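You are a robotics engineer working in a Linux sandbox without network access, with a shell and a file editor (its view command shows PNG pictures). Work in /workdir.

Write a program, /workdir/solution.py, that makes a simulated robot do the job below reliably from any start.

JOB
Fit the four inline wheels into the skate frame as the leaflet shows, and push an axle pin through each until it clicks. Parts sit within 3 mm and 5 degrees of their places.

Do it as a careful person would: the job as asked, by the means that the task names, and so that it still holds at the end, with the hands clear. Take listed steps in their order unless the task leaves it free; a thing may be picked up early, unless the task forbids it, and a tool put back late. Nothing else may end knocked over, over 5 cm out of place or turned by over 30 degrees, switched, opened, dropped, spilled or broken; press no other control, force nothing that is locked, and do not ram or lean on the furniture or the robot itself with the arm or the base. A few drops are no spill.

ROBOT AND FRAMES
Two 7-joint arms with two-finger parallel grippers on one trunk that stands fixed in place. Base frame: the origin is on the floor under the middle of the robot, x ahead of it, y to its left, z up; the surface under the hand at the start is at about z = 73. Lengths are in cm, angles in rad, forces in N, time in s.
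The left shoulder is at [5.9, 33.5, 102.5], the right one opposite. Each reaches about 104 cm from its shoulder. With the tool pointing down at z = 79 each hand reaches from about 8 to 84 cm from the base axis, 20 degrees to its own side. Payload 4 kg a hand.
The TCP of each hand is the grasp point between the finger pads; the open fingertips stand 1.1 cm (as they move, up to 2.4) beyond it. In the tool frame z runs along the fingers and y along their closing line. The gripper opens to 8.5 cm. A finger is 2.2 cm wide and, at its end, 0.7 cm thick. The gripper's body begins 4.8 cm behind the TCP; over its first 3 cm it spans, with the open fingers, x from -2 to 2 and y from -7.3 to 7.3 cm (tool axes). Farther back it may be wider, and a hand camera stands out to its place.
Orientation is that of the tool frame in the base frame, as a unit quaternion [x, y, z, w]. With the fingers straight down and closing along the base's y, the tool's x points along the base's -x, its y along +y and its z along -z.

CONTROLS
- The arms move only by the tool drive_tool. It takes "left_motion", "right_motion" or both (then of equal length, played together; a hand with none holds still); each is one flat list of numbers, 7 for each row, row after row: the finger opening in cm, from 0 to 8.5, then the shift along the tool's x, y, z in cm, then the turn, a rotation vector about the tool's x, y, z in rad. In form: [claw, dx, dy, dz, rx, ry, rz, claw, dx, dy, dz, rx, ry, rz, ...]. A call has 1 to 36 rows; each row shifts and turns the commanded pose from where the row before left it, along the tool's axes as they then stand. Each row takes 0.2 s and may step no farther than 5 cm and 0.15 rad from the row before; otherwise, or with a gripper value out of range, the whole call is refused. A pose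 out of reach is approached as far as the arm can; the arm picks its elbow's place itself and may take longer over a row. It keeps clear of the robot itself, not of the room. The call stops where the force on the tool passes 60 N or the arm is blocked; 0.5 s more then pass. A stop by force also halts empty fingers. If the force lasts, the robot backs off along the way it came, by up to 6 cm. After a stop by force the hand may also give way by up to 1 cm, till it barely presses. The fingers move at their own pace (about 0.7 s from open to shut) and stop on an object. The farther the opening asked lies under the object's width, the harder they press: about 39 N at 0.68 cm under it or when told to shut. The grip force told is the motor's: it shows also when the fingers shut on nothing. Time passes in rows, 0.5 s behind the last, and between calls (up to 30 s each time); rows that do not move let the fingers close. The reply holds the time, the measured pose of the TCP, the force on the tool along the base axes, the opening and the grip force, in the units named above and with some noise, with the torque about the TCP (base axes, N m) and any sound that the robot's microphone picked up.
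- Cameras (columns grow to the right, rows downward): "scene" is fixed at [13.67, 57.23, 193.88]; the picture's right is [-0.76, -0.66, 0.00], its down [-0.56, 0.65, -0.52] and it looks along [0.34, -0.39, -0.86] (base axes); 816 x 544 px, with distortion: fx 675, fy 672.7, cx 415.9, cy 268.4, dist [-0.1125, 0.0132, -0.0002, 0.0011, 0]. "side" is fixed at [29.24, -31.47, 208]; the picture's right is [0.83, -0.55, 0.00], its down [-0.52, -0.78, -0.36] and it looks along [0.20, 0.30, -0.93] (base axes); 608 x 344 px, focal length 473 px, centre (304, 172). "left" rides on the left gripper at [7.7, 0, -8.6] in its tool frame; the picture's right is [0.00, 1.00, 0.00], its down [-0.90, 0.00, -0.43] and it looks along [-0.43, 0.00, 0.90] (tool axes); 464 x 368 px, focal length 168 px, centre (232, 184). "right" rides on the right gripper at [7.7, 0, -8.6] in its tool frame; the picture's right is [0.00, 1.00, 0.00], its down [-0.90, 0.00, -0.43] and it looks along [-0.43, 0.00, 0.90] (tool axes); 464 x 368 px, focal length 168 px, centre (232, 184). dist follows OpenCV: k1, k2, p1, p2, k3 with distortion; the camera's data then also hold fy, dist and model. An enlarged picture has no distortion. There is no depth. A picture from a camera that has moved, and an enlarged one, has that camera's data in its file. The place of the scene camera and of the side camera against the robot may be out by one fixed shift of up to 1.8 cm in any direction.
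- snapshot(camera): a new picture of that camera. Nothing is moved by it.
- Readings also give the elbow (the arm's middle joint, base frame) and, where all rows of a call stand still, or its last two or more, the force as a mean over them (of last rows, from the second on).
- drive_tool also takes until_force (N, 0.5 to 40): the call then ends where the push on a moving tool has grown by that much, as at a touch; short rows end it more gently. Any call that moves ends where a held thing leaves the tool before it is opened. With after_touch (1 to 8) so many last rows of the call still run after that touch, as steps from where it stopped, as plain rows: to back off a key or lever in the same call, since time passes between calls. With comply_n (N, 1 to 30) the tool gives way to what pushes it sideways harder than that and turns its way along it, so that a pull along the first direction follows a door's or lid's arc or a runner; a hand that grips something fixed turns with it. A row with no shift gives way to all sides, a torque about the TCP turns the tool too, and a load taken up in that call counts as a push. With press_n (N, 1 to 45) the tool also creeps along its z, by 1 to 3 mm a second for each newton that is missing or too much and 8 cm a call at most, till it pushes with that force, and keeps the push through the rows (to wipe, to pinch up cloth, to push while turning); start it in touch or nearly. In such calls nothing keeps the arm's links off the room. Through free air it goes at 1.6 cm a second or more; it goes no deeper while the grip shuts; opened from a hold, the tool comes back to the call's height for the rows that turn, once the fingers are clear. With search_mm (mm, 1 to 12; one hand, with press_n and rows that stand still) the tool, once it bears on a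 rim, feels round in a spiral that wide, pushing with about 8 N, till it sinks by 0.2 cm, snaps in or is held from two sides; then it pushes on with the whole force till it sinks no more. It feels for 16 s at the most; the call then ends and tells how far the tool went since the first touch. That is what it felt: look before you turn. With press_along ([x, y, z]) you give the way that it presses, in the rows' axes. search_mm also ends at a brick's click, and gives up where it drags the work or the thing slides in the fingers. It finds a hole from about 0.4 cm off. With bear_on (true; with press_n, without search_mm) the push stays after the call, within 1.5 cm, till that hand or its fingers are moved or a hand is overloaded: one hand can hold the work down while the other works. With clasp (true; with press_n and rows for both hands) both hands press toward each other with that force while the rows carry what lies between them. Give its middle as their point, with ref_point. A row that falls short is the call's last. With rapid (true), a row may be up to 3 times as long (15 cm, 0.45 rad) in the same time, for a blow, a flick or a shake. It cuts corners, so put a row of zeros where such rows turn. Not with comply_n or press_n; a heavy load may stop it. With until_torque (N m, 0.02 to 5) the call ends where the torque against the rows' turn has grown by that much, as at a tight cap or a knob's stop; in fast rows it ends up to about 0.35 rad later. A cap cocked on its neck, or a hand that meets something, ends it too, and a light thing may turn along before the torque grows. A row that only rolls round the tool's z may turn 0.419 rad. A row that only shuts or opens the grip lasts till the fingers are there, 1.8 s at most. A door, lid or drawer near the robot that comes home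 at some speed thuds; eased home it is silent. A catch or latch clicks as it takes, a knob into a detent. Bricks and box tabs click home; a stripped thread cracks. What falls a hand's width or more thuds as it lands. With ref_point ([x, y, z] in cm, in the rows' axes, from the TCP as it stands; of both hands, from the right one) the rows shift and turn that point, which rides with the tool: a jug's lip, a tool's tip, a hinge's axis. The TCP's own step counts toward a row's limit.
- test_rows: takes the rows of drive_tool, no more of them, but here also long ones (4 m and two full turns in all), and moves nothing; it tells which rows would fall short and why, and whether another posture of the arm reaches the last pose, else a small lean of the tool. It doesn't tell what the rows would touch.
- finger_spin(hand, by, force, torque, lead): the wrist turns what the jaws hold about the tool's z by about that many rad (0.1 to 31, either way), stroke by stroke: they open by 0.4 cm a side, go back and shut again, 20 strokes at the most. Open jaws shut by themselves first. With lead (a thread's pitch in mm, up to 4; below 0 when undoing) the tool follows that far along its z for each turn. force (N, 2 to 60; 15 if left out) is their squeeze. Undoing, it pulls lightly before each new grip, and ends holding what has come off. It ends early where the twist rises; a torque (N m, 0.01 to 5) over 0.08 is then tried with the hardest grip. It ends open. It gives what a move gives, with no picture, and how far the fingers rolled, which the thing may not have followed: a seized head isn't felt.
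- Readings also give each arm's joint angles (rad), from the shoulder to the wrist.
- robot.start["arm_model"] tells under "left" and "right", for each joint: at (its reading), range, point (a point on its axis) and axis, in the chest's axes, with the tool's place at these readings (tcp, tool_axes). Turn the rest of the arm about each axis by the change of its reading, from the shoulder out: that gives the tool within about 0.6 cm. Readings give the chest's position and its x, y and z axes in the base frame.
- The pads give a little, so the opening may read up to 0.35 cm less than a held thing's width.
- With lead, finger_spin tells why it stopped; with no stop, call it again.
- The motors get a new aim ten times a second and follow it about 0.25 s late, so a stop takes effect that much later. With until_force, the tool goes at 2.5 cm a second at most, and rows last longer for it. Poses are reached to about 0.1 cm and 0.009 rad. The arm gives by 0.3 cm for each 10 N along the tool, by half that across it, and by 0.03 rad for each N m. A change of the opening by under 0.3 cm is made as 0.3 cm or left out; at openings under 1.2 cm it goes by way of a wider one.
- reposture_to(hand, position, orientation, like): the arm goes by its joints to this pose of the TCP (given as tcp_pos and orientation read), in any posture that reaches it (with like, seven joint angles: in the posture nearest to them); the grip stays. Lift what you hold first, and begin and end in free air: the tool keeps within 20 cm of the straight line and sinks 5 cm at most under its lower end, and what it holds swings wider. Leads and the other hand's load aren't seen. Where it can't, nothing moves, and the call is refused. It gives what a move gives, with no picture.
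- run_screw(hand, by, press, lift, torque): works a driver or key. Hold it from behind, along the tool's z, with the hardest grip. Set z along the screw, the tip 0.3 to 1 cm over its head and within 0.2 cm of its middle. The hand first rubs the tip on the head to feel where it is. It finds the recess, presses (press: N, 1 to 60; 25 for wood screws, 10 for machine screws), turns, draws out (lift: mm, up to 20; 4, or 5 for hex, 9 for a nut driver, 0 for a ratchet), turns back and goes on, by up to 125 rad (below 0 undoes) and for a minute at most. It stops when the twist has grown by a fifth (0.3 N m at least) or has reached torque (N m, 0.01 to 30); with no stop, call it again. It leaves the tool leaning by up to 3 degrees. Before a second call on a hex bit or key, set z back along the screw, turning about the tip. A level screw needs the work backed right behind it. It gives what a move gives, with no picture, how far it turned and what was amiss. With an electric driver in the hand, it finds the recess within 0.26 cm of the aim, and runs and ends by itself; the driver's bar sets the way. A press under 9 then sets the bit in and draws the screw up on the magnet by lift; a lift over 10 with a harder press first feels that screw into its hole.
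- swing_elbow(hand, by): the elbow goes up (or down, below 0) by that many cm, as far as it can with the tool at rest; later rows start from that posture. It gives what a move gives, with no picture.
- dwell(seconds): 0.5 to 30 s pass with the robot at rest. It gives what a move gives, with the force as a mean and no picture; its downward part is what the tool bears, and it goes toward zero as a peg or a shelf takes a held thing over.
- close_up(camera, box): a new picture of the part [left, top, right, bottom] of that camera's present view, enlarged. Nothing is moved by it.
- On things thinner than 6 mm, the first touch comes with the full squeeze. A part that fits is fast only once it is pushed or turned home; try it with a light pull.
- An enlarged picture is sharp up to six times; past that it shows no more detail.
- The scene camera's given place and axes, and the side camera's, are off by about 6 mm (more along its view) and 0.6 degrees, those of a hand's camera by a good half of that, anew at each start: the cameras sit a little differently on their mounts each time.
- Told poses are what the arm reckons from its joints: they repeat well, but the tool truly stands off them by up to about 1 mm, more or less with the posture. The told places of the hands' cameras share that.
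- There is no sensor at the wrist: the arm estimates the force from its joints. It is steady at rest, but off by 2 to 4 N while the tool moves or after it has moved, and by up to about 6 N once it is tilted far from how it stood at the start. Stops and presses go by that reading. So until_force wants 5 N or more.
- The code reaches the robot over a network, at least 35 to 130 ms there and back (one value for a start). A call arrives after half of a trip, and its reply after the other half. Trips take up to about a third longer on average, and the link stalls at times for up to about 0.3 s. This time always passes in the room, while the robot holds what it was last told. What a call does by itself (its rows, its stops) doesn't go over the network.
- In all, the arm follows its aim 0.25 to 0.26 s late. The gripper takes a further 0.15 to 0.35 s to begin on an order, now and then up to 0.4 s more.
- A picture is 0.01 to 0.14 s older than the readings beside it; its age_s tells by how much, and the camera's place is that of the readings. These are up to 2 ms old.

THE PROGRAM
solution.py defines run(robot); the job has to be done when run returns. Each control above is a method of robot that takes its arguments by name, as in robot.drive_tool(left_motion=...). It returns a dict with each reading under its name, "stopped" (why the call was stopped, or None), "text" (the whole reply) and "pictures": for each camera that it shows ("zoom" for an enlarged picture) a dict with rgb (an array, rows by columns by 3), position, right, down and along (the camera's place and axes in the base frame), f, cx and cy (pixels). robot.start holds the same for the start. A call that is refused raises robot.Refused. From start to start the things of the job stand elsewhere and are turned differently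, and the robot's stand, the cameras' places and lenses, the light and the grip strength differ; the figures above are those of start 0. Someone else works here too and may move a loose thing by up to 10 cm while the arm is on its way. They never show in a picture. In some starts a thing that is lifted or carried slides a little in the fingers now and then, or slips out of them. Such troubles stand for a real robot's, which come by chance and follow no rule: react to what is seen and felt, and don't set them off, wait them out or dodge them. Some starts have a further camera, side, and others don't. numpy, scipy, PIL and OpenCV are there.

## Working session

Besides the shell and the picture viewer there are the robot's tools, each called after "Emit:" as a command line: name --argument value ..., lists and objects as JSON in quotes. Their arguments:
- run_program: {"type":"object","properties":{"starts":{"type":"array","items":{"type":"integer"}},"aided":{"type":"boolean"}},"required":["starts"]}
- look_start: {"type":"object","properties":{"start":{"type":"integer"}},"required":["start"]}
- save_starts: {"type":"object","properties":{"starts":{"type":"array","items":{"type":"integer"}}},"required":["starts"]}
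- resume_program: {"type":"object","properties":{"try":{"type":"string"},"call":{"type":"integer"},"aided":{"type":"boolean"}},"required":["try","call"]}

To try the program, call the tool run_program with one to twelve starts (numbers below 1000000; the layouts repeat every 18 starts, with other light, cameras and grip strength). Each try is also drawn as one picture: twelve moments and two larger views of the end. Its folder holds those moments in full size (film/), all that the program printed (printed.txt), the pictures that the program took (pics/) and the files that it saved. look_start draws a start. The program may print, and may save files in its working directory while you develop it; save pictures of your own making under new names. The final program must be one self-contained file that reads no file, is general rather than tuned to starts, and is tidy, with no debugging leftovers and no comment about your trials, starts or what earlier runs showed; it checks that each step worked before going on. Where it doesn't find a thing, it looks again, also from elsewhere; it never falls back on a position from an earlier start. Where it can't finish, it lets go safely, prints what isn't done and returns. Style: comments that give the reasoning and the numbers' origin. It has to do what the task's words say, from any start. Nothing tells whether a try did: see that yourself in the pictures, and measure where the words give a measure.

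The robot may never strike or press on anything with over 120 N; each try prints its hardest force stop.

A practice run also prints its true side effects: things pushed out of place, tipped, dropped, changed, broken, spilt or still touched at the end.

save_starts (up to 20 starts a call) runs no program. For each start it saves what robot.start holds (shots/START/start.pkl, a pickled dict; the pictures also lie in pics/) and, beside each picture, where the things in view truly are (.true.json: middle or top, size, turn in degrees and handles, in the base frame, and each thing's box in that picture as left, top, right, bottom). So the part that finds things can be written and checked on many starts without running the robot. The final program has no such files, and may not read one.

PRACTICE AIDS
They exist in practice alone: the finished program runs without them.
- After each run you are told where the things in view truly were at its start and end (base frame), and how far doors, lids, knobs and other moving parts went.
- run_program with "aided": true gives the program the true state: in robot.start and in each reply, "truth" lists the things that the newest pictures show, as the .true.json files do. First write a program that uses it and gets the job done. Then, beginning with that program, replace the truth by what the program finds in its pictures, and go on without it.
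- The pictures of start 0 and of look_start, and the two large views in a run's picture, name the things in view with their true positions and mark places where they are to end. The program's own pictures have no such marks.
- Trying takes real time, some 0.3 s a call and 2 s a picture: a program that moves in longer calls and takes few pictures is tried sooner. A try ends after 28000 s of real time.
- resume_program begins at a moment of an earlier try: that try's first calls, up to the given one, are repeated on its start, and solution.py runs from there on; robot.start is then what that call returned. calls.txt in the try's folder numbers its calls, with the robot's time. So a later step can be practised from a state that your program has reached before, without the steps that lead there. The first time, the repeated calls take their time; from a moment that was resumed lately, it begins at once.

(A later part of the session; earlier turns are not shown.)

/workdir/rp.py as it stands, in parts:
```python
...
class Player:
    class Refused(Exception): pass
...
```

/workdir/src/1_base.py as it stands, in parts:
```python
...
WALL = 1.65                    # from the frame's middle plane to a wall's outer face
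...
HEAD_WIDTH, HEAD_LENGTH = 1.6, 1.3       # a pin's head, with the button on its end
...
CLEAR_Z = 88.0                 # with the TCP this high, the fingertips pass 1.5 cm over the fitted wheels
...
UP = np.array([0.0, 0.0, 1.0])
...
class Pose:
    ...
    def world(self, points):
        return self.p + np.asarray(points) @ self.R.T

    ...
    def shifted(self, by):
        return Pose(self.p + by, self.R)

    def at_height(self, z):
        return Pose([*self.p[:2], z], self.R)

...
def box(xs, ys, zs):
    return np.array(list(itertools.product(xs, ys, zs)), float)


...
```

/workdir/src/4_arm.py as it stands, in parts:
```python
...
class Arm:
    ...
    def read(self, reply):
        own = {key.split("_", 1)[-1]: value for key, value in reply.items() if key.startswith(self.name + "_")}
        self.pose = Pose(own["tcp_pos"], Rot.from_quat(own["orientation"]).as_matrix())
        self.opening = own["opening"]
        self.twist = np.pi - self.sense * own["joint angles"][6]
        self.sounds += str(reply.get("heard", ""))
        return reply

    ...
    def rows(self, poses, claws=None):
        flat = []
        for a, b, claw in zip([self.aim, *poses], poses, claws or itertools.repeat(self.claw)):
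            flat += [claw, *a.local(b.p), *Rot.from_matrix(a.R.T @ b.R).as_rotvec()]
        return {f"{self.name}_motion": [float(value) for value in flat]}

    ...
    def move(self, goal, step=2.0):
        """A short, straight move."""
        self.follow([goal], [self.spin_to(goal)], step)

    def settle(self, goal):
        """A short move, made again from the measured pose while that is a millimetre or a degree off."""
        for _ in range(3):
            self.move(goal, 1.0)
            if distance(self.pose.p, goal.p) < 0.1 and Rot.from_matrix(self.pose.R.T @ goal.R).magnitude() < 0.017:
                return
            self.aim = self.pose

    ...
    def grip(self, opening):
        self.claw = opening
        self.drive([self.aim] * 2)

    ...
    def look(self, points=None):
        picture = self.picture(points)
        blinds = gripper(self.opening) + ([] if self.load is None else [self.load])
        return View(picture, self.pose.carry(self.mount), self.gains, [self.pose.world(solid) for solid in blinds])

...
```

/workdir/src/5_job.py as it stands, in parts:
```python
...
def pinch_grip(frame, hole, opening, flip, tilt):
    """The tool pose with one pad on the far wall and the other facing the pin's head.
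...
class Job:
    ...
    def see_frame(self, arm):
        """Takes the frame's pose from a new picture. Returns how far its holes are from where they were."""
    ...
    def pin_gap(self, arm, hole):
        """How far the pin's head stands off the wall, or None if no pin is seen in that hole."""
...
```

```bash
cd /workdir && for r in 005 006 007 008 009 010 011; do echo "=== $r"; cut -c1-200 runs/${r}_start9/printed.txt | grep -v "^c \|it has an f" | tail -32; done | head -230
```

```text
=== 005
    [('skate fr', [62.1, 9.6, 77.4], 89.0, 0), ('axle pin', [61.4, -1.7, 80.6], -91.0, 90), ('axle pin', [61.4, 5.9, 80.6], -92.0, 90)]
[59.29, 5.95, 82.02] [-15.3, -3.0, 4.6] 1.6 None
    [('skate fr', [62.1, 9.6, 77.4], 89.0, 0), ('axle pin', [61.4, -1.7, 80.6], -91.0, 90), ('axle pin', [61.5, 5.8, 80.6], -92.0, 90)]
right t 130.5 to [59.29  5.95 82.02] err [-0.04 -0.08 -0.03] rot [0.0001 0.002  0.004 ] F [-1.2, -1.9, 0.0] open 3.4 0.0 stop None []
right t 131.7 to [55.61  6.23 82.02] err [ 0.82  0.02 -0.13] rot [ 0.0017 -0.0101 -0.019 ] F [0.6, -1.1, -0.9] open 3.44 0.0 stop None []
right t 133.0 to [56.43  6.25 81.89] err [-0.01  0.    0.01] rot [0.0021 0.0019 0.    ] F [0.6, -1.2, -1.0] open 0.0 23.1 stop None []
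right t 135.0 to [57.6   6.1  82.02] err [ 0.02 -0.   -0.01] rot [ 0.0038 -0.0081 -0.0009] F [-0.1, -1.1, 0.3] open 0.0 23.5 stop None []
[57.69, 6.15, 82.08] [1.6, -0.5, -0.6] 0.0 None
    [('skate fr', [62.1, 9.6, 77.4], 89.0, 0), ('axle pin', [61.4, -1.7, 80.6], -91.0, 90), ('axle pin', [61.4, 5.8, 80.6], -92.0, 90)]
[57.84, 6.13, 82.04] [0.4, 0.4, -1.2] 0.0 None
    [('skate fr', [62.1, 9.6, 77.4], 89.0, 0), ('axle pin', [61.4, -1.7, 80.6], -91.0, 90), ('axle pin', [61.4, 5.8, 80.6], -92.0, 90)]
[57.99, 6.12, 82.03] [0.4, 0.4, -0.4] 0.0 None
    [('skate fr', [62.1, 9.6, 77.4], 89.0, 0), ('axle pin', [61.4, -1.7, 80.6], -91.0, 90), ('axle pin', [61.5, 5.8, 80.6], -92.0, 90)]
[57.98, 6.12, 82.03] [0.4, 0.4, -0.1] 0.0 None
    [('skate fr', [62.1, 9.6, 77.4], 89.0, 0), ('axle pin', [61.4, -1.7, 80.6], -91.0, 90), ('axle pin', [61.5, 5.8, 80.6], -92.0, 90)]
[58.06, 6.12, 82.06] [-1.3, -0.5, 0.0] 0.0 None
    [('skate fr', [62.1, 9.6, 77.4], 89.0, 0), ('axle pin', [61.4, -1.7, 80.6], -91.0, 90), ('axle pin', [61.5, 5.8, 80.6], -92.0, 90)]
[58.1, 6.12, 82.06] [-2.0, -0.9, -0.5] 0.0 None
    [('skate fr', [62.1, 9.6, 77.4], 89.0, 0), ('axle pin', [61.4, -1.7, 80.6], -91.0, 90), ('axle pin', [61.6, 5.8, 80.6], -92.0, 90)]
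[58.1, 6.12, 82.05] [-4.9, -2.3, 0.6] 0.0 None
    [('skate fr', [62.1, 9.6, 77.4], 89.0, 0), ('axle pin', [61.4, -1.7, 80.6], -91.0, 90), ('axle pin', [61.6, 5.8, 80.6], -92.0, 90)]
[58.11, 6.12, 82.06] [-4.7, -2.0, 0.5] 0.0 None
    [('skate fr', [62.1, 9.6, 77.4], 89.0, 0), ('axle pin', [61.4, -1.7, 80.6], -91.0, 90), ('axle pin', [61.6, 5.8, 80.6], -92.0, 90)]
[58.11, 6.12, 82.06] [-6.7, -2.6, 1.4] 0.0 None
    [('skate fr', [62.1, 9.6, 77.4], 89.0, 0), ('axle pin', [61.4, -1.7, 80.6], -91.0, 90), ('axle pin', [61.6, 5.8, 80.6], -92.0, 90)]
[58.14, 6.12, 82.07] [-7.4, -2.1, 1.5] 0.0 None
    [('skate fr', [62.1, 9.6, 77.4], 89.0, 0), ('axle pin', [61.4, -1.7, 80.6], -91.0, 90), ('axle pin', [61.6, 5.9, 80.6], -92.0, 90)]
[58.14, 6.13, 82.07] [-9.0, -3.4, 2.2] 0.0 None
    [('skate fr', [62.1, 9.6, 77.4], 89.0, 0), ('axle pin', [61.4, -1.7, 80.6], -91.0, 90), ('axle pin', [61.6, 5.8, 80.6], -92.0, 90)]
[58.15, 6.13, 82.07] [-11.7, -4.4, 2.8] 0.0 None
    [('skate fr', [62.1, 9.6, 77.4], 89.0, 0), ('axle pin', [61.4, -1.7, 80.6], -91.0, 90), ('axle pin', [61.6, 5.8, 80.6], -92.0, 90)]
right t 148.7 to [55.61  6.23 82.02] err [ 0.7  -0.07 -0.04] rot [ 0.0036 -0.0141 -0.003 ] F [0.4, 0.0, 0.0] open 0.0 23.2 stop None []
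=== 006
right t 140.6 to [60.53  5.91 81.86] err [0.12 0.03 0.03] rot [-0.0013  0.0043  0.    ] F [4.1, -0.3, -0.5] open 4.67 17.3 stop None []
    [('skate fr', [61.5, 9.7, 77.4], 87.0, 0), ('axle pin', [60.3, -1.5, 80.6], -93.0, 90), ('axle pin', [60.7, 6.0, 80.6], -93.0, 90)]
right t 141.9 to [60.65  5.94 81.89] err [ 0.   -0.01 -0.01] rot [-0.0002 -0.0057  0.0014] F [4.2, 0.4, 0.8] open 4.67 30.1 stop None []
    [('skate fr', [61.5, 9.7, 77.4], 87.0, 0), ('axle pin', [60.3, -1.5, 80.6], -93.0, 90), ('axle pin', [60.7, 6.0, 80.6], -93.0, 90)]
right t 142.8 to [60.65  5.93 81.88] err [0. 0. 0.] rot [0. 0. 0.] F [4.2, 0.5, 0.7] open 4.67 30.5 stop None []
    [('skate fr', [61.5, 9.7, 77.4], 87.0, 0), ('axle pin', [60.3, -1.5, 80.6], -93.0, 90), ('axle pin', [60.7, 6.0, 80.6], -93.0, 90)]
right t 144.4 to [60.65  5.93 81.88] err [-0.15  0.02 -0.11] rot [-0.004   0.0072 -0.0014] F [1.4, -1.2, -0.2] open 7.09 0.1 stop None []
right t 145.9 to [60.5   5.93 90.62] err [-0.01  0.03  0.02] rot [ 0.0014 -0.0015  0.0045] F [1.1, 0.6, -0.5] open 7.09 0.0 stop None []
right t 147.1 to [60.03 -1.76 90.62] err [-0.12 -0.14 -0.02] rot [ 0.0055 -0.0058 -0.004 ] F [1.4, -0.1, 0.0] open 7.09 0.1 stop None []
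right t 148.1 to [60.04 -1.66 90.62] err [0.06 0.04 0.05] rot [-0.0042  0.0015 -0.004 ] F [0.5, 0.1, 0.0] open 7.09 0.1 stop None []
right t 148.8 to [60.04 -1.66 90.62] err [0.06 0.02 0.01] rot [-0.0042  0.0015  0.0045] F [-0.4, -0.1, -0.1] open 7.09 0.1 stop None []
right t 150.0 to [59.57 -9.35 90.62] err [-0.02  0.02 -0.08] rot [0.0099 0.0011 0.0045] F [0.7, 0.7, 0.5] open 7.09 0.0 stop None []
right t 151.4 to [60.04 -1.66 90.62] err [ 0.02  0.01 -0.05] rot [-0.0056  0.003   0.0002] F [0.2, -1.7, -0.4] open 7.09 0.0 stop None []
right t 153.8 to [60.04 -1.66 81.82] err [ 0.01 -0.05  0.02] rot [ 0.0027 -0.0029  0.0002] F [1.1, 0.6, 1.0] open 7.09 0.1 stop None []
right t 154.5 to [60.04 -1.66 81.82] err [-0.01 -0.04  0.05] rot [-0.0027  0.0029  0.0002] F [0.6, 0.1, 0.8] open 7.09 0.0 stop None []
right t 155.9 to [60.03 -1.7  81.87] err [0.06 0.09 0.  ] rot [0. 0. 0.] F [1.3, -0.1, 0.5] open 5.57 0.0 stop None []
    [('skate fr', [61.5, 9.7, 77.4], 87.0, 0), ('axle pin', [60.3, -1.5, 80.6], -93.0, 90), ('axle pin', [60.7, 6.0, 80.6], -93.0, 90)]
right t 157.3 to [60.09 -1.61 81.87] err [0.   0.01 0.  ] rot [0. 0. 0.] F [1.2, 0.0, 0.5] open 5.28 0.0 stop None []
    [('skate fr', [61.5, 9.7, 77.4], 87.0, 0), ('axle pin', [60.3, -1.5, 80.6], -93.0, 90), ('axle pin', [60.7, 6.0, 80.6], -93.0, 90)]
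right t 158.7 to [60.09 -1.6  81.87] err [0.   0.   0.01] rot [0. 0. 0.] F [1.2, -0.1, 0.6] open 5.0 0.8 stop None []
    [('skate fr', [61.5, 9.7, 77.4], 87.0, 0), ('axle pin', [60.3, -1.5, 80.6], -93.0, 90), ('axle pin', [60.7, 6.0, 80.6], -93.0, 90)]
right t 160.0 to [60.09 -1.6  81.88] err [ 0.09 -0.02  0.01] rot [-0.0001 -0.0028  0.    ] F [2.9, 0.2, 0.6] open 4.71 0.7 stop None []
    [('skate fr', [61.5, 9.7, 77.4], 87.0, 0), ('axle pin', [60.2, -1.5, 80.6], -93.0, 90), ('axle pin', [60.7, 6.0, 80.6], -93.0, 90)]
right t 161.4 to [60.18 -1.62 81.89] err [0.05 0.   0.01] rot [ 0.004  -0.0072 -0.0042] F [5.4, 1.3, -0.2] open 4.67 17.4 stop None []
    [('skate fr', [61.5, 9.7, 77.4], 87.0, 0), ('axle pin', [60.3, -1.5, 80.6], -93.0, 90), ('axle pin', [60.7, 6.0, 80.6], -93.0, 90)]
right t 162.8 to [60.23 -1.62 81.9 ] err [0.01 0.03 0.01] rot [-0.0056  0.003  -0.    ] F [4.5, 0.1, 1.0] open 4.67 30.2 stop None []
    [('skate fr', [61.5, 9.7, 77.4], 87.0, 0), ('axle pin', [60.3, -1.5, 80.6], -93.0, 90), ('axle pin', [60.7, 6.0, 80.6], -93.0, 90)]
right t 163.6 to [60.24 -1.59 81.91] err [0. 0. 0.] rot [0. 0. 0.] F [4.4, 0.1, 1.0] open 4.67 30.2 stop None []
    [('skate fr', [61.5, 9.7, 77.4], 87.0, 0), ('axle pin', [60.3, -1.5, 80.6], -93.0, 90), ('axle pin', [60.7, 6.0, 80.6], -93.0, 90)]
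right t 165.3 to [60.24 -1.59 81.91] err [-0.21 -0.06 -0.1 ] rot [0.0058 0.0055 0.    ] F [1.7, 0.2, 0.9] open 7.09 0.0 stop None []
right t 166.6 to [60.04 -1.66 90.62] err [-0.04  0.07  0.06] rot [ 0.0043  0.0013 -0.004 ] F [0.7, -0.2, -0.9] open 7.09 0.1 stop None []
right t 167.8 to [59.57 -9.35 90.62] err [ 0.08 -0.    0.1 ] rot [-0.0015 -0.0042  0.0045] F [1.0, 0.5, 0.2] open 7.09 0.0 stop None []
=== 007
right t 157.6 to [70.15 12.94 82.02] err [-3.33 -8.96  9.01] rot [-0.0044 -0.0121  0.6267] F [0.8, -0.4, -0.4] open 1.6 30.9 stop None []
right t 159.3 to [68.45 13.04 82.02] err [-1.64 -8.15  7.86] rot [-5.000e-04 -1.620e-02  5.539e-01] F [0.3, -0.7, 0.1] open 1.6 30.9 stop None []
right t 168.9 to [65.55 13.22 82.02] err [-0.47 -3.45  2.54] rot [ 0.0034 -0.0201  0.2011] F [1.0, -0.9, 0.2] open 1.6 30.5 stop None []
    [('skate fr', [61.5, 9.7, 77.4], 87.0, 0), ('axle pin', [60.3, -1.5, 80.6], -93.0, 90), ('axle pin', [60.8, 6.0, 80.6], -94.0, 90), ('axle pin', [62.6, 9.4, 83.1], 99.0, 89)]
[64.97, 9.85, 84.57] [0.5, -1.2, -0.5] 1.6 None
    [('skate fr', [61.5, 9.7, 77.4], 87.0, 0), ('axle pin', [60.3, -1.5, 80.6], -93.0, 90), ('axle pin', [60.8, 6.0, 80.6], -94.0, 90), ('axle pin', [62.6, 9.5, 83.2], 99.0, 89)]
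[64.87, 9.86, 84.72] [1.0, -1.1, -0.6] 1.6 None
    [('skate fr', [61.5, 9.7, 77.4], 87.0, 0), ('axle pin', [60.3, -1.5, 80.6], -93.0, 90), ('axle pin', [60.8, 6.0, 80.6], -94.0, 90), ('axle pin', [62.4, 9.5, 83.3], 99.0, 89)]
[64.73, 9.83, 84.65] [1.8, -0.3, -0.1] 1.6 None
    [('skate fr', [61.5, 9.7, 77.4], 87.0, 0), ('axle pin', [60.3, -1.5, 80.6], -93.0, 90), ('axle pin', [60.8, 6.0, 80.6], -94.0, 90), ('axle pin', [62.3, 9.5, 83.3], 99.0, 90)]
[64.6, 9.85, 84.71] [1.5, 0.1, -0.4] 1.6 None
    [('skate fr', [61.5, 9.7, 77.4], 87.0, 0), ('axle pin', [60.3, -1.5, 80.6], -93.0, 90), ('axle pin', [60.8, 6.0, 80.6], -94.0, 90), ('axle pin', [62.1, 9.5, 83.3], 99.0, 90)]
[64.47, 9.8, 84.63] [2.3, -0.7, -0.3] 1.6 None
    [('skate fr', [61.5, 9.7, 77.4], 87.0, 0), ('axle pin', [60.3, -1.5, 80.6], -93.0, 90), ('axle pin', [60.8, 6.0, 80.6], -94.0, 90), ('axle pin', [62.0, 9.4, 83.2], 99.0, 90)]
[64.3, 9.71, 84.67] [1.6, -0.6, -1.0] 1.6 None
    [('skate fr', [61.5, 9.7, 77.4], 87.0, 0), ('axle pin', [60.3, -1.5, 80.6], -93.0, 90), ('axle pin', [60.8, 6.0, 80.6], -94.0, 90), ('axle pin', [61.8, 9.3, 83.2], 99.0, 90)]
[64.14, 9.72, 84.65] [2.1, -1.2, -0.3] 1.6 None
    [('skate fr', [61.5, 9.7, 77.4], 87.0, 0), ('axle pin', [60.3, -1.5, 80.6], -93.0, 90), ('axle pin', [60.8, 6.0, 80.6], -94.0, 90), ('axle pin', [61.7, 9.4, 83.2], 98.0, 90)]
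[64.04, 9.74, 84.67] [1.7, -0.7, -0.3] 1.6 None
    [('skate fr', [61.5, 9.7, 77.4], 87.0, 0), ('axle pin', [60.3, -1.5, 80.6], -93.0, 90), ('axle pin', [60.8, 6.0, 80.6], -94.0, 90), ('axle pin', [61.6, 9.4, 83.2], 98.0, 90)]
[63.89, 9.75, 84.69] [0.7, -0.7, -0.7] 1.6 None
    [('skate fr', [61.5, 9.7, 77.4], 87.0, 0), ('axle pin', [60.3, -1.5, 80.6], -93.0, 90), ('axle pin', [60.8, 6.0, 80.6], -94.0, 90), ('axle pin', [61.4, 9.4, 83.2], 98.0, 90)]
[63.76, 9.74, 84.68] [0.2, -1.8, 0.4] 1.6 None
    [('skate fr', [61.5, 9.7, 77.4], 87.0, 0), ('axle pin', [60.3, -1.5, 80.6], -93.0, 90), ('axle pin', [60.8, 6.0, 80.6], -94.0, 90), ('axle pin', [61.3, 9.4, 83.3], 98.0, 90)]
[63.58, 9.64, 84.64] [2.1, -0.8, -0.7] 1.6 None
    [('skate fr', [61.5, 9.7, 77.4], 87.0, 0), ('axle pin', [60.3, -1.5, 80.6], -93.0, 90), ('axle pin', [60.8, 6.0, 80.6], -94.0, 90), ('axle pin', [61.1, 9.3, 83.2], 98.0, 90)]
[63.51, 9.57, 84.65] [3.2, -1.3, -0.1] 1.6 None
    [('skate fr', [61.5, 9.7, 77.4], 87.0, 0), ('axle pin', [60.3, -1.5, 80.6], -93.0, 90), ('axle pin', [60.8, 6.0, 80.6], -94.0, 90), ('axle pin', [61.1, 9.2, 83.2], 98.0, 90)]
[63.35, 9.51, 84.68] [3.2, -2.3, 1.1] 1.6 None
    [('skate fr', [61.5, 9.7, 77.4], 87.0, 0), ('axle pin', [60.3, -1.5, 80.6], -93.0, 90), ('axle pin', [60.8, 6.0, 80.6], -94.0, 90), ('axle pin', [60.9, 9.1, 83.3], 98.0, 90)]
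[63.27, 9.48, 84.75] [5.2, -1.7, 1.2] 1.6 None
    [('skate fr', [61.5, 9.7, 77.4], 87.0, 0), ('axle pin', [60.3, -1.5, 80.6], -93.0, 90), ('axle pin', [60.8, 5.9, 80.6], -94.0, 90), ('axle pin', [60.8, 9.1, 83.3], 98.0, 89)]
=== 008
right t 125.7 to [ 56.26 -20.13  88.7 ] err [ 0.03 -0.02  0.06] rot [-0.0003 -0.008   0.0018] F [0.9, 0.9, -1.3] open 3.44 0.0 stop None []
right t 128.9 to [ 56.26 -20.13  76.7 ] err [-0.04 -0.06 -0.04] rot [-0.0037  0.0081  0.0018] F [1.2, 0.6, 0.5] open 3.44 0.2 stop None []
right t 130.1 to [ 56.22 -20.19  76.66] err [ 0.    0.01 -0.01] rot [0. 0. 0.] F [1.5, 1.0, 0.1] open 1.56 30.1 stop None []
right t 132.3 to [ 56.26 -20.13  90.7 ] err [-0.07 -0.    0.08] rot [ 0.0019 -0.0021 -0.0002] F [2.1, -1.0, -0.6] open 1.56 30.8 stop None []
right t 135.4 to [ 62. -10.  92.] err [0.02 0.06 0.01] rot [ 0.0057 -0.0028  0.0018] F [0.7, -1.1, -0.2] open 1.56 30.5 stop None []
{'stopped': None, 'text': 'right hand would fall short: row 8, 9, 10, 11, 12, 13 (row 8: joint 4 at its end (1 is at the shoulder); short by 0.8 cm and 0.052 rad; no clear posture reaches the last pos
left t 137.6 to [ 35.  55. 100.] err [0.09 0.09 0.06] rot [-0.0032 -0.0031 -0.0014] F [0.8, 1.7, 0.4] open 4.05 0.0 stop None []
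{'stopped': None, 'text': 'right hand would fall short: row 8, 9, 10, 11, 12, 13 (row 8: joint 4 at its end (1 is at the shoulder); short by 0.8 cm and 0.052 rad; no clear posture reaches the last pos
right t 140.3 to [70.15 12.94 92.02] err [-3.4  -9.61 -0.05] rot [-0.0022 -0.006   0.6723] F [1.4, 0.2, -0.1] open 1.56 30.6 stop None []
right t 141.5 to [70.15 12.94 82.02] err [-3.28 -8.93  9.01] rot [ 0.0017 -0.0122  0.616 ] F [0.4, 0.0, 0.2] open 1.56 30.5 stop None []
right t 143.5 to [68.45 13.04 82.02] err [-1.6  -8.09  7.93] rot [-0.0026 -0.0202  0.5501] F [0.9, -1.2, -0.1] open 1.56 30.8 stop None []
=== 009
right t 77.4 to [ 56.26 -20.13  88.7 ] err [-0.01 -0.01 -0.07] rot [-0.0021 -0.0019  0.0038] F [0.9, -0.5, 1.2] open 3.36 0.0 stop None []
right t 80.4 to [ 56.26 -20.13  76.7 ] err [0.   0.01 0.09] rot [ 0.      0.     -0.0022] F [0.5, -0.7, 1.0] open 3.36 0.1 stop None []
right t 81.7 to [ 56.26 -20.12  76.79] err [ 0.   -0.01  0.03] rot [-0.0001 -0.002  -0.    ] F [0.6, -1.0, 1.1] open 1.6 31.0 stop None []
right t 83.7 to [ 56.26 -20.13  90.7 ] err [-0.01 -0.07 -0.04] rot [ 0.0061  0.0038 -0.0022] F [1.9, 0.4, 0.1] open 1.6 30.8 stop None []
right t 86.7 to [ 62. -10.  92.] err [-0.06  0.05 -0.12] rot [-0.0014  0.0014  0.0061] F [0.5, -1.4, -0.3] open 1.6 30.5 stop None []
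right t 90.0 to [69.23 -2.07 92.02] err [ 0.12 -0.06  0.01] rot [-0.0061 -0.0018 -0.003 ] F [0.0, -1.5, -0.7] open 1.6 30.7 stop None []
right t 91.4 to [69.23 -2.07 82.02] err [0.   0.07 0.02] rot [ 0.006  -0.0002 -0.0009] F [0.4, -0.4, 0.8] open 1.6 30.8 stop None []
right t 92.8 to [67.53 -1.97 82.02] err [ 0.01 -0.01  0.01] rot [-0.0061 -0.0018 -0.001 ] F [1.7, -0.4, -0.3] open 1.6 30.7 stop None []
right t 96.6 to [64.64 -1.79 82.02] err [ 0.44 -0.09  0.21] rot [ 0.0018 -0.0061 -0.005 ] F [7.9, 0.4, 0.2] open 1.6 31.4 stop None []
    [('skate fr', [61.3, 9.7, 77.4], 85.0, 0), ('axle pin', [62.7, -1.7, 80.7], 86.0, 89)]
[64.87, -1.86, 82.23] [8.0, 0.3, 0.7] 1.6 None
[64.82, -1.87, 82.25] [9.3, 0.8, 0.5] 1.6 None
[64.67, -1.88, 82.27] [9.7, 0.6, -0.1] 1.6 None
[64.54, -1.88, 82.29] [10.4, 0.6, 1.0] 1.6 None
[64.4, -1.92, 82.29] [10.5, -0.1, 0.1] 1.6 None
[64.33, -1.9, 82.27] [11.1, 0.2, 0.4] 1.6 None
[64.14, -1.93, 82.29] [10.4, 0.2, 0.5] 1.6 None
[63.98, -1.93, 82.29] [10.2, -0.9, 0.4] 1.6 None
[63.79, -1.97, 82.28] [10.7, -1.0, 0.5] 1.6 None
[63.68, -1.99, 82.29] [11.2, -0.7, 0.5] 1.6 None
[63.51, -2.0, 82.28] [10.5, -1.8, -0.2] 1.6 None
[63.36, -2.04, 82.27] [9.0, -1.5, 0.3] 1.6 None
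[63.33, -2.04, 82.27] [10.9, -1.1, 0.2] 1.6 None
[63.17, -2.05, 82.24] [11.5, -1.9, 0.1] 1.6 None
    [('skate fr', [60.5, 9.5, 77.4], 82.0, 0), ('axle pin', [60.8, -1.8, 80.7], 84.0, 89)]
=== 010
    [('skate fr', [60.5, 9.5, 77.4], 82.0, 0), ('axle pin', [60.8, -1.8, 80.7], 84.0, 89)]
right t 116.2 to [60.49 -0.42 90.6 ] err [0.09 0.04 0.01] rot [ 0.0024 -0.0059 -0.0006] F [1.7, -1.0, -0.3] open 7.56 0.1 stop None []
right t 117.0 to [60.49 -0.42 90.6 ] err [ 0.01 -0.02 -0.03] rot [-0.0028  0.0002 -0.0006] F [2.5, -0.3, 0.4] open 7.56 0.2 stop None []
right t 119.3 to [60.49 -0.42 81.8 ] err [-0.1   0.02  0.01] rot [-0.0026  0.003  -0.0006] F [1.5, -0.7, 0.9] open 7.56 0.2 stop None []
right t 120.9 to [60.64 -0.44 81.8 ] err [-0.03  0.04  0.  ] rot [ 0.0069 -0.0019  0.0065] F [-0.5, -1.2, -0.2] open 6.37 0.4 stop None []
    [('skate fr', [60.5, 9.5, 77.4], 82.0, 0), ('axle pin', [60.8, -1.8, 80.7], 84.0, 89)]
right t 122.4 to [60.49 -0.42 81.8 ] err [-0.05  0.04  0.04] rot [-0.0011  0.0043 -0.0006] F [-1.8, -0.1, 1.6] open 6.04 1.9 stop None []
    [('skate fr', [60.5, 9.5, 77.4], 82.0, 0), ('axle pin', [60.8, -1.8, 80.7], 84.0, 89)]
right t 123.8 to [60.34 -0.4  81.8 ] err [ 0.06 -0.05 -0.02] rot [ 0.0004  0.0056 -0.0006] F [-1.3, 0.9, 1.3] open 5.93 5.8 stop None []
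    [('skate fr', [60.5, 9.5, 77.4], 82.0, 0), ('axle pin', [60.8, -1.8, 80.7], 84.0, 89)]
right t 125.3 to [60.19 -0.38 81.8 ] err [ 0.17 -0.07  0.01] rot [ 0.0011 -0.0043 -0.0006] F [3.3, 0.8, 0.0] open 5.87 15.4 stop None []
    [('skate fr', [60.5, 9.5, 77.4], 82.0, 0), ('axle pin', [60.8, -1.8, 80.7], 84.0, 89)]
right t 127.5 to [60.04 -0.35 81.8 ] err [ 0.21 -0.07  0.01] rot [ 0.0024 -0.0058 -0.0019] F [6.4, 0.7, 0.4] open 5.68 18.5 stop None []
    [('skate fr', [60.5, 9.5, 77.4], 82.0, 0), ('axle pin', [60.6, -1.8, 80.7], 83.0, 89)]
right t 128.9 to [59.9  -0.33 81.8 ] err [ 0.12 -0.08  0.09] rot [-0.0045 -0.0039  0.0009] F [7.7, -1.0, 1.1] open 5.24 12.2 stop None []
    [('skate fr', [60.5, 9.5, 77.4], 82.0, 0), ('axle pin', [60.2, -1.8, 80.7], 83.0, 89)]
right t 130.4 to [59.75 -0.31 81.8 ] err [-0.05 -0.08  0.11] rot [ 0.0002  0.0028 -0.0035] F [6.0, -1.4, 1.8] open 4.71 8.2 stop None []
    [('skate fr', [60.5, 9.5, 77.4], 81.0, 0), ('axle pin', [59.6, -1.7, 80.6], 82.0, 91)]
right t 131.9 to [59.75 -0.31 81.8 ] err [-0.07 -0.07  0.08] rot [-0.003  -0.0026 -0.0006] F [4.6, -3.2, 3.7] open 4.71 15.2 stop None []
    [('skate fr', [60.5, 9.5, 77.4], 81.0, 0), ('axle pin', [59.6, -1.7, 80.6], 83.0, 91)]
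right t 133.4 to [59.75 -0.31 81.8 ] err [-0.09 -0.07  0.08] rot [-0.0015 -0.0013 -0.0006] F [2.3, -4.9, 5.8] open 4.67 29.1 stop None []
    [('skate fr', [60.5, 9.5, 77.4], 81.0, 0), ('axle pin', [59.5, -1.7, 80.6], 83.0, 91)]
right t 134.9 to [59.75 -0.31 81.8 ] err [-0.1  -0.06  0.08] rot [-0.0028  0.0002 -0.0006] F [0.3, -6.3, 7.5] open 4.67 28.8 stop None []
    [('skate fr', [60.5, 9.5, 77.4], 81.0, 0), ('axle pin', [59.5, -1.7, 80.6], 83.0, 91)]
right t 137.4 to [59.65 -0.37 81.88] err [-0.09  0.01  0.03] rot [-0.0026  0.003  -0.    ] F [2.4, -1.1, -0.7] open 6.99 0.1 stop None []
right t 138.6 to [59.9  -0.33 90.6 ] err [-0.1   0.32 -0.5 ] rot [0.0045 0.0039 0.0065] F [1.2, -0.2, -0.8] open 6.99 0.0 stop None []
right t 140.0 to [58.58 -9.24 90.6 ] err [0.06 0.08 0.  ] rot [ 0.0074  0.0037 -0.0006] F [1.5, 0.3, 0.1] open 6.99 0.0 stop None []
=== 011
right t 125.5 to [60.19 -0.38 81.8 ] err [ 0.18 -0.06  0.04] rot [0.0002 0.0028 0.0022] F [2.6, -1.9, 2.2] open 5.87 15.1 stop None []
    [('skate fr', [60.5, 9.5, 77.4], 82.0, 0), ('axle pin', [60.8, -1.8, 80.7], 84.0, 90)]
right t 127.7 to [60.04 -0.35 81.8 ] err [ 0.2  -0.1   0.07] rot [ 0.0067 -0.0047 -0.0019] F [5.5, -1.6, 3.1] open 5.72 18.5 stop None []
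    [('skate fr', [60.5, 9.5, 77.4], 82.0, 0), ('axle pin', [60.6, -1.8, 80.7], 84.0, 90)]
right t 129.7 to [59.9  -0.33 81.8 ] err [ 0.15 -0.07  0.08] rot [-0.0076 -0.0065 -0.0006] F [8.0, -1.8, 3.7] open 5.32 15.0 stop None []
    [('skate fr', [60.5, 9.5, 77.4], 82.0, 0), ('axle pin', [60.2, -1.8, 80.7], 83.0, 90)]
right t 131.2 to [59.75 -0.31 81.8 ] err [ 0.08 -0.08  0.12] rot [ 0.0067 -0.0047 -0.0019] F [8.8, -4.0, 6.0] open 4.88 12.4 stop None []
    [('skate fr', [60.5, 9.5, 77.4], 82.0, 0), ('axle pin', [59.8, -1.7, 80.6], 83.0, 91)]
right t 133.2 to [59.75 -0.31 81.8 ] err [ 0.01 -0.06  0.14] rot [-0.0028  0.0002 -0.0019] F [7.4, -4.6, 6.5] open 4.71 15.7 stop None []
    [('skate fr', [60.5, 9.5, 77.4], 82.0, 0), ('axle pin', [59.6, -1.7, 80.6], 83.0, 91)]
right t 134.6 to [59.75 -0.31 81.8 ] err [-0.01 -0.05  0.15] rot [-0.0056  0.0004 -0.0019] F [5.9, -5.9, 10.1] open 4.67 28.7 stop None []
    [('skate fr', [60.5, 9.5, 77.4], 82.0, 0), ('axle pin', [59.6, -1.7, 80.6], 83.0, 91)]
right t 136.1 to [59.75 -0.31 81.8 ] err [-0.02 -0.05  0.15] rot [-0.0056  0.0004 -0.0019] F [5.4, -6.4, 11.5] open 4.64 28.5 stop None []
    [('skate fr', [60.5, 9.5, 77.4], 82.0, 0), ('axle pin', [59.6, -1.7, 80.6], 83.0, 91)]
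   EXTRA ['heard: snap'] ["right joints allow a turn about the tool's z of", 'heard']
right t 137.9 to [59.73 -0.36 81.95] err [-0.04  0.01 -0.02] rot [0. 0. 0.] F [0.9, -0.8, 0.1] open 7.05 0.1 stop None []
right t 139.1 to [59.9  -0.33 90.6 ] err [-0.38  0.4  -0.73] rot [0.0091 0.0078 0.0065] F [1.2, -0.9, -0.5] open 7.05 0.0 stop None []
right t 140.5 to [58.58 -9.24 90.6 ] err [-0.01  0.02 -0.04] rot [ 0.0043  0.0011 -0.0006] F [1.1, 0.6, 0.5] open 7.05 0.0 stop None []
    [('skate fr', [60.5, 9.5, 77.4], 82.0, 0), ('axle pin', [59.4, -1.7, 80.6], 83.0, 91)]
right t 143.7 to [ 60. -10. 100.] err [-0.01 -0.04  0.  ] rot [0.     0.     0.0056] F [0.5, -0.5, -0.6] open 7.09 0.2 stop None []
right t 146.0 to [72.  4. 98.] err [-0.09 -0.08 -0.18] rot [-0.0019 -0.0012 -0.0037] F [0.7, 0.2, 0.1] open 7.09 0.0 stop None []
   EXTRA ['right hand out of reach, approached as far as the arm can: row 1 (row 1: joint 4 at its end (1 is at the shoulder); short by 2.8 cm and 0.017 rad)'] ['right hand out of reach, approached as
right t 146.9 to [80.62 17.61 99.6 ] err [ -8.67 -13.69  -1.79] rot [-0.0261 -0.1003 -0.0036] F [0.4, -0.6, 0.1] open 7.05 0.1 stop None []
   EXTRA ['right hand out of reach, approached as far as the arm can: row 1 (row 1: joint 4 at its end (1 is at the shoulder); short by 2.4 cm and 0.017 rad)'] ['right hand out of reach, approached as
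right t 148.1 to [75.62 18.61 91.  ] err [ -3.68 -14.38   6.62] rot [-0.0245 -0.1025 -0.0014] F [-0.5, 0.1, 0.5] open 7.05 0.0 stop None []
   EXTRA ['right hand out of reach, approached as far as the arm can: row 1 (row 1: joint 4 at its end (1 is at the shoulder); short by 1.8 cm and 0.017 rad)'] ['right hand out of reach, approached as
right t 149.3 to [72.5 12.5 91. ] err [-0.7  -7.72  6.  ] rot [-0.0176 -0.097  -0.0026] F [0.8, -0.1, 0.9] open 7.09 0.0 stop None []
   EXTRA ['right hand out of reach, approached as far as the arm can: row 1 (row 1: joint 4 at its end (1 is at the shoulder); short by 2.2 cm and 0.017 rad)'] ['right hand out of reach, approached as
right t 150.3 to [77.5 11.5 99.6] err [-5.62 -6.61 -2.59] rot [-0.0159 -0.0995 -0.0026] F [1.2, -0.6, 0.3] open 7.09 0.0 stop None []
   EXTRA ['right hand out of reach, approached as far as the arm can: row 1 (row 1: joint 4 at its end (1 is at the shoulder); short by 1.2 cm and 0.017 rad)'] ['right hand out of reach, approached as
right t 151.4 to [74.38 -1.11 99.6 ] err [-2.18  4.9  -2.22] rot [-0.0085 -0.0882 -0.0019] F [0.2, -0.6, 0.2] open 7.05 0.1 stop None []
right t 153.8 to [69.38 -0.11 91.  ] err [ 0.02  0.06 -0.04] rot [-0.0005 -0.0017  0.0022] F [0.0, 0.0, 0.8] open 7.05 0.0 stop None []
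```

```bash
cd /workdir && tail -70 runs/011_start9/solution.py; cat runs/011_start9/calls.txt | tail -20 | cut -c1-200
```

```text
        return r
    def pose(s,h):
        return np.array(s.last[h+'_tcp_pos'],float),Rot.from_quat(s.last[h+'_orientation']).as_matrix()
    def rows(s,h,p,R,claw,step=3.0,rstep=0.13,still=0,n=None):
        p0,R0=s.pose(h)
        rv=Rot.from_matrix(R0.T@R).as_rotvec()
        if n is None: n=max(1,int(np.ceil(max(np.linalg.norm(p-p0)/step,np.linalg.norm(rv)/rstep))))
        out=[];Rc=R0
        for i in range(n):
            out.append([claw,*(Rc.T@(p-p0)/n),*(rv/n)])
            Rc=Rc@Rot.from_rotvec(rv/n).as_matrix()
        out+=[[claw,0,0,0,0,0,0]]*still
        return out
    def move(s,h,p=None,R=None,claw=None,step=3.0,rstep=0.13,still=0,n=None,**kw):
        p0,R0=s.pose(h)
        p=p0 if p is None else np.array(p,float); R=R0 if R is None else R
        if claw is not None: s.claw[h]=claw
        rows=s.rows(h,p,R,s.claw[h],step,rstep,still,n)
        for i in range(0,len(rows),36):
            r=s.upd(s.r.drive_tool(**{h+'_motion':[float(x) for row in rows[i:i+36] for x in row]},**kw))
            if r['stopped']: break
        p1,R1=s.pose(h)
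        print(h,'t',r['t'],'to',np.round(p,2),'err',np.round(p1-p,2),'rot',np.round(Rot.from_matrix(R1@R.T).as_rotvec(),4),'F',r[h+'_contact_force'],'open',r[h+'_opening'],r[h+'_grasp_force'],'stop',r['stopped'],list(r['pictures']))
        return r
    def look(s,h,pt,half,name):
        p,R=s.pose(h)
        c=p+R@np.array([7.7,0,-8.6]); 
        d=R.T@(np.array(pt)-c)
        x=d@[0,1,0];y=d@[-.903,0,-.43];z=d@[-.43,0,.903]
        u=232+168*x/z;v=184+168*y/z;w=168*half/z
        box=[max(0,u-w),max(0,v-w*.79),min(464,u+w),min(368,v+w*.79)]
        r=s.r.close_up(camera=h,box=[float(b) for b in box])
        print(name,r['text'],box,r['pictures']['zoom']['f'])
        save(r['pictures']['zoom'],name)
        return r['pictures']['zoom']
    def snap(s,cam,name):
        r=s.r.snapshot(camera=cam); save(r['pictures'][cam],name); return r['pictures'][cam]
def extra(r):
    x=[l for l in r['text'].split('\n') if not l.startswith(('t:','chest','left_','right_','left joints','right joints'))]
    if x: print('   EXTRA',x,[k for k in r if not k.startswith(('left_','right_')) and k not in ('stopped', 'text', 't', 'chest position', 'chest axes', 'truth', 'pictures')])
def tr(robot):
    rr=robot.snapshot(camera='scene');print('   ',[(t['name'][:8],t['centre'],t['yaw'],t['tilt']) for t in rr['truth'] if 'frame' in t['name'] or (t['centre'][2]>79 and 'pin' in t['name'])])
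def run(robot):
    b=Bot(robot); b.claw['right']=0;b.claw['left']=4
    r=b.upd(robot.drive_tool(right_motion=[0,.5,0,0,0,0,0, 3,0,0,0,0,0,0,3,0,0,0,0,0,0,3,0,0,0,0,0,0,3,0,0,0,0,0,0,3,1,0,0,0,0,0,3,0,0,-4,0,0,0,3,0,0,-4,0,0,0]));b.claw['right']=3
    tr(robot)
    h0=np.array([58.9,-1.6,80.6]);yaw=np.radians(81.6)
    a=np.array([np.cos(yaw),np.sin(yaw),0]);n=np.array([-a[1],a[0],0]) # push direction (-x)
    h=h0+a*1.4
    R=down(yaw-np.pi)
    b.move('right',h+[0,0,10]-n*1.4,R,claw=7.5)
    b.move('right',h+[0,0,10]-n*1.4,R,claw=7.5)
    b.move('right',h+[0,0,1.2]-n*1.4,R,step=1)
    b.look('right',h,4,'a')
    for cl in (6.3,6.0,5.7,5.4,5.1,4.8,4.5,4.2,3.8,0):
        o=max(4.5,min(cl,b.last['right_opening']))
        r=b.move('right',h+[0,0,1.2]-n*(o/2-1.6),R,claw=cl,still=3);tr(robot)
    b.look('right',h,4,'c')
    b.move('right',claw=7)
    b.move('right',h+[0,0,10]-n*.8,R,claw=7)
    b.move('right',h+[0,0,10]-n*.8-a*9,R,claw=7)
    b.look('right',h,4,'e')
    tr(robot)
    b.move('right',[60,-10,100],down(-.2))
    b.move('right',[72,4,98],down(-.24,0.3))
    b.snap('right','l0')
    for i,(dy,dz) in enumerate([(13,5),(13,-5),(0,-5),(0,5),(-13,5),(-13,-5)]):
        q=np.array([91,8,86.3])+dy*np.array([.24,.97,0])+dz*np.array([.5,-.1,.86])
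        b.move('right',q+[-16,4,9]-np.array([0,max(0,dy*.5),0]),down(-.24,0.2))
        b.look('right',q,7.5,f'l{i+1}')
106 137.9 s drive_tool
107 139.1 s drive_tool
108 140.5 s drive_tool
109 140.5 s close_up
110 140.7 s snapshot
111 143.7 s drive_tool
112 146.0 s drive_tool
113 146.1 s snapshot
114 146.9 s drive_tool
115 147.0 s close_up
116 148.1 s drive_tool
117 148.2 s close_up
118 149.3 s drive_tool
119 149.4 s close_up
120 150.3 s drive_tool
121 150.3 s close_up
122 151.4 s drive_tool
123 151.5 s close_up
124 153.8 s drive_tool
125 153.9 s close_up
```

```bash
cd /workdir && sed -n '148,160p' runs/018_start1/calls.txt; cat > dev.py <<'E'


# DEV: record all calls; with RESUME=(folder, call) the first calls are answered from that run's log
import pickle, traceback
class _Rec:
    def __init__(self, robot):
        self._r, self.log, self.old = robot, [], []
        self.start, self.Refused = robot.start, robot.Refused
        if 'RESUME' in globals():
            self.start, old = pickle.load(open(f'/workdir/runs/{RESUME[0]}/log.pkl', 'rb'))
            self.old = old[:RESUME[1]]
    def __getattr__(self, name):
        def call(**kw):
            if len(self.log) < len(self.old):
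                n, k, r = self.old[len(self.log)]
                assert n == name, f'diverged at {len(self.log) + 1}: {name} vs {n}'
                self.log.append((n, k, r))
                if isinstance(r, str): raise self.Refused(r)
                return r
            try:
                r = getattr(self._r, name)(**kw)
            except self.Refused as e:
                self.log.append((name, kw, 'REFUSED ' + str(e))); raise
            self.log.append((name, kw, dict(r)))
            return r
        return call
_run = run
def run(robot):
    rec = _Rec(robot)
    try:
        _run(rec)
    except Exception:
        print(traceback.format_exc()[-1500:])
    finally:
        pickle.dump((dict(rec.start), rec.log), open('log.pkl', 'wb'))
        print('calls', len(rec.log), 'pictures', sum(n in ('snapshot', 'close_up') for n, _, _ in rec.log))
E
cat > build.sh <<'E'
#!/bin/bash
# ./build.sh            clean program
# ./build.sh dev [exp.py]   with the recorder (and an experiment's overrides)
cd /workdir
cat src/1_base.py src/2_vision.py src/3_finders.py src/4_arm.py src/5_job.py > solution.py
[ -n "$2" ] && { echo; echo; cat "$2"; } >> solution.py
[ "$1" = dev ] && cat dev.py >> solution.py
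python3 -c "import ast;ast.parse(open('solution.py').read())" && wc -l solution.py
E
cat > exp1.py <<'E'
RESUME = ('018_start1', 161)
class Done(Exception): pass
_click = Job.click_pin
def show(arm, tag, r=None):
    t = arm.robot.snapshot(camera='scene')['truth']
    print(tag, 'open', arm.opening, 'sounds', arm.sounds, [(x['centre'], x['yaw'], x['tilt']) for x in t if 'frame' in x['name'] or ('pin' in x['name'] and x['centre'][2] > 79)])
def click(self, arm, hole):
    try:
        _click(self, arm, hole)
    except Trouble as e:
        print(e)
    show(arm, 'before')
    home = 2 * WALL + HEAD_LENGTH
    for up in (0.45,):
        g = pinch_grip(self.frame, hole, home + 0.1, 0, 0).shifted((1 + up) * UP)
        arm.claw = 6.0
        arm.settle(g.shifted(3 * UP)); arm.settle(g)
        for c in (5.1, 4.7, 4.35, 4.0, 0):
            arm.claw = c
            r = arm.read(arm.robot.drive_tool(**arm.rows([arm.aim] * 3)))
            show(arm, f'claw {c} F {r["right_contact_force"]} g {r["right_grasp_force"]}')
        arm.look(self.frame.world(box((hole - 2, hole + 2), (-3, 4), (-1, 1))))
        arm.grip(6.5); show(arm, 'opened')
        arm.move(arm.aim.at_height(CLEAR_Z))
        self.see_frame(arm); print('gap', self.pin_gap(arm, hole))
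    raise Done
Job.click_pin = click
E
./build.sh dev exp1.py
```

```text
148 188.1 s drive_tool
149 188.2 s test_rows
150 191.7 s drive_tool
151 191.8 s close_up
152 191.9 s close_up
153 193.6 s drive_tool
154 196.7 s drive_tool
155 197.9 s drive_tool
156 202.0 s drive_tool
157 203.2 s drive_tool
158 205.3 s drive_tool
159 207.0 s drive_tool
160 207.1 s close_up
1225 solution.py
```

Emit:
resume_program --try "018_start1" --call 161 --aided true

```text
start 1: the program ran to its end; ended at 234 s after 19 calls; force stops 0; side effects: none; picture: runs/019_start1/film.png
truly, at the start (base frame, cm): skate frame middle [53.9, 4.2, 77.4], turned -41.0 degrees; orange inline wheel middle [56.2, 39.7, 77.4], turned -74.0 degrees; teal inline wheel middle [47.0, 37.0, 77.4], turned -74.0 degrees; teal inline wheel middle [59.1, 29.7, 77.4], turned -74.0 degrees; orange inline wheel middle [49.9, 27.0, 77.4], turned -74.0 degrees; axle pin middle [48.5, -22.1, 75.3], turned -57.0 degrees; axle pin middle [51.1, -26.1, 75.3], turned -57.0 degrees; axle pin middle [53.7, -30.2, 75.3], turned -57.0 degrees; axle pin middle [56.3, -34.2, 75.3], turned -57.0 degrees; skate wheel board middle [53.0, 33.3, 74.1], turned -74.0 degrees; axle pin board middle [51.4, -28.8, 74.2], turned -57.0 degrees
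truly, at the end (base frame, cm): skate frame middle [54.2, -5.6, 77.4], turned -41.0 degrees; orange inline wheel middle [62.7, -12.9, 80.6], turned -41.0 degrees; teal inline wheel middle [51.4, -3.2, 80.6], turned -41.0 degrees; teal inline wheel middle [57.0, -8.1, 80.6], turned -41.0 degrees; orange inline wheel middle [45.7, 1.7, 80.6], turned -41.0 degrees; axle pin middle [48.5, -22.1, 75.3], turned -57.0 degrees; axle pin middle [51.1, -26.1, 75.3], turned -57.0 degrees; axle pin middle [53.7, -30.2, 75.3], turned -57.0 degrees; axle pin middle [62.4, -13.3, 80.7], turned -41.0 degrees; axle pin board middle [51.4, -28.8, 74.2], turned -57.0 degrees; skate leaflet middle [93.0, 2.4, 86.3], turned -74.0 degrees; skate wheel board middle [53.0, 33.3, 74.1], turned -74.0 degrees
the pin has not clicked home
before open 7.18 sounds  [([54.2, -5.6, 77.4], -41.0, 0), ([62.3, -13.5, 80.7], -40.0, 90)]
claw 5.1 F [-0.5, -0.8, 0.3] g 0.1 open 5.15 sounds  [([54.2, -5.6, 77.4], -41.0, 0), ([62.3, -13.5, 80.7], -40.0, 90)]
claw 4.7 F [-0.1, -0.6, 0.4] g 0.1 open 4.68 sounds  [([54.2, -5.6, 77.4], -41.0, 0), ([62.3, -13.5, 80.7], -40.0, 90)]
claw 4.35 F [0.6, -0.2, 0.3] g 8.7 open 4.6 sounds  [([54.2, -5.6, 77.4], -41.0, 0), ([62.3, -13.5, 80.7], -40.0, 90)]
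claw 4.0 F [2.1, 1.5, -0.5] g 14.3 open 4.45 sounds snap [([54.2, -5.6, 77.4], -41.0, 0), ([62.4, -13.3, 80.7], -41.0, 90)]
claw 0 F [1.8, 1.3, -0.4] g 34.5 open 4.45 sounds snap [([54.2, -5.6, 77.4], -41.0, 0), ([62.4, -13.3, 80.7], -41.0, 90)]
opened open 6.51 sounds snap [([54.2, -5.6, 77.4], -41.0, 0), ([62.4, -13.3, 80.7], -41.0, 90)]
gap 0.0257649553968764
Traceback (most recent call last):
  File "solution.py", line 1220, in run
    _run(rec)
    ~~~~^^^^^
  File "solution.py", line 1154, in run
    job.work()
    ~~~~~~~~^^
  File "solution.py", line 1148, in work
    self.attempt(self.mount_pin, hole)
    ~~~~~~~~~~~~^^^^^^^^^^^^^^^^^^^^^^
  File "solution.py", line 1136, in attempt
    return step(*args)
  File "solution.py", line 1122, in mount_pin
    self.click_pin(arm, hole)
    ~~~~~~~~~~~~~~^^^^^^^^^^^
  File "solution.py", line 1188, in click
    raise Done
<run_path>.Done

calls 180 pictures 63
```

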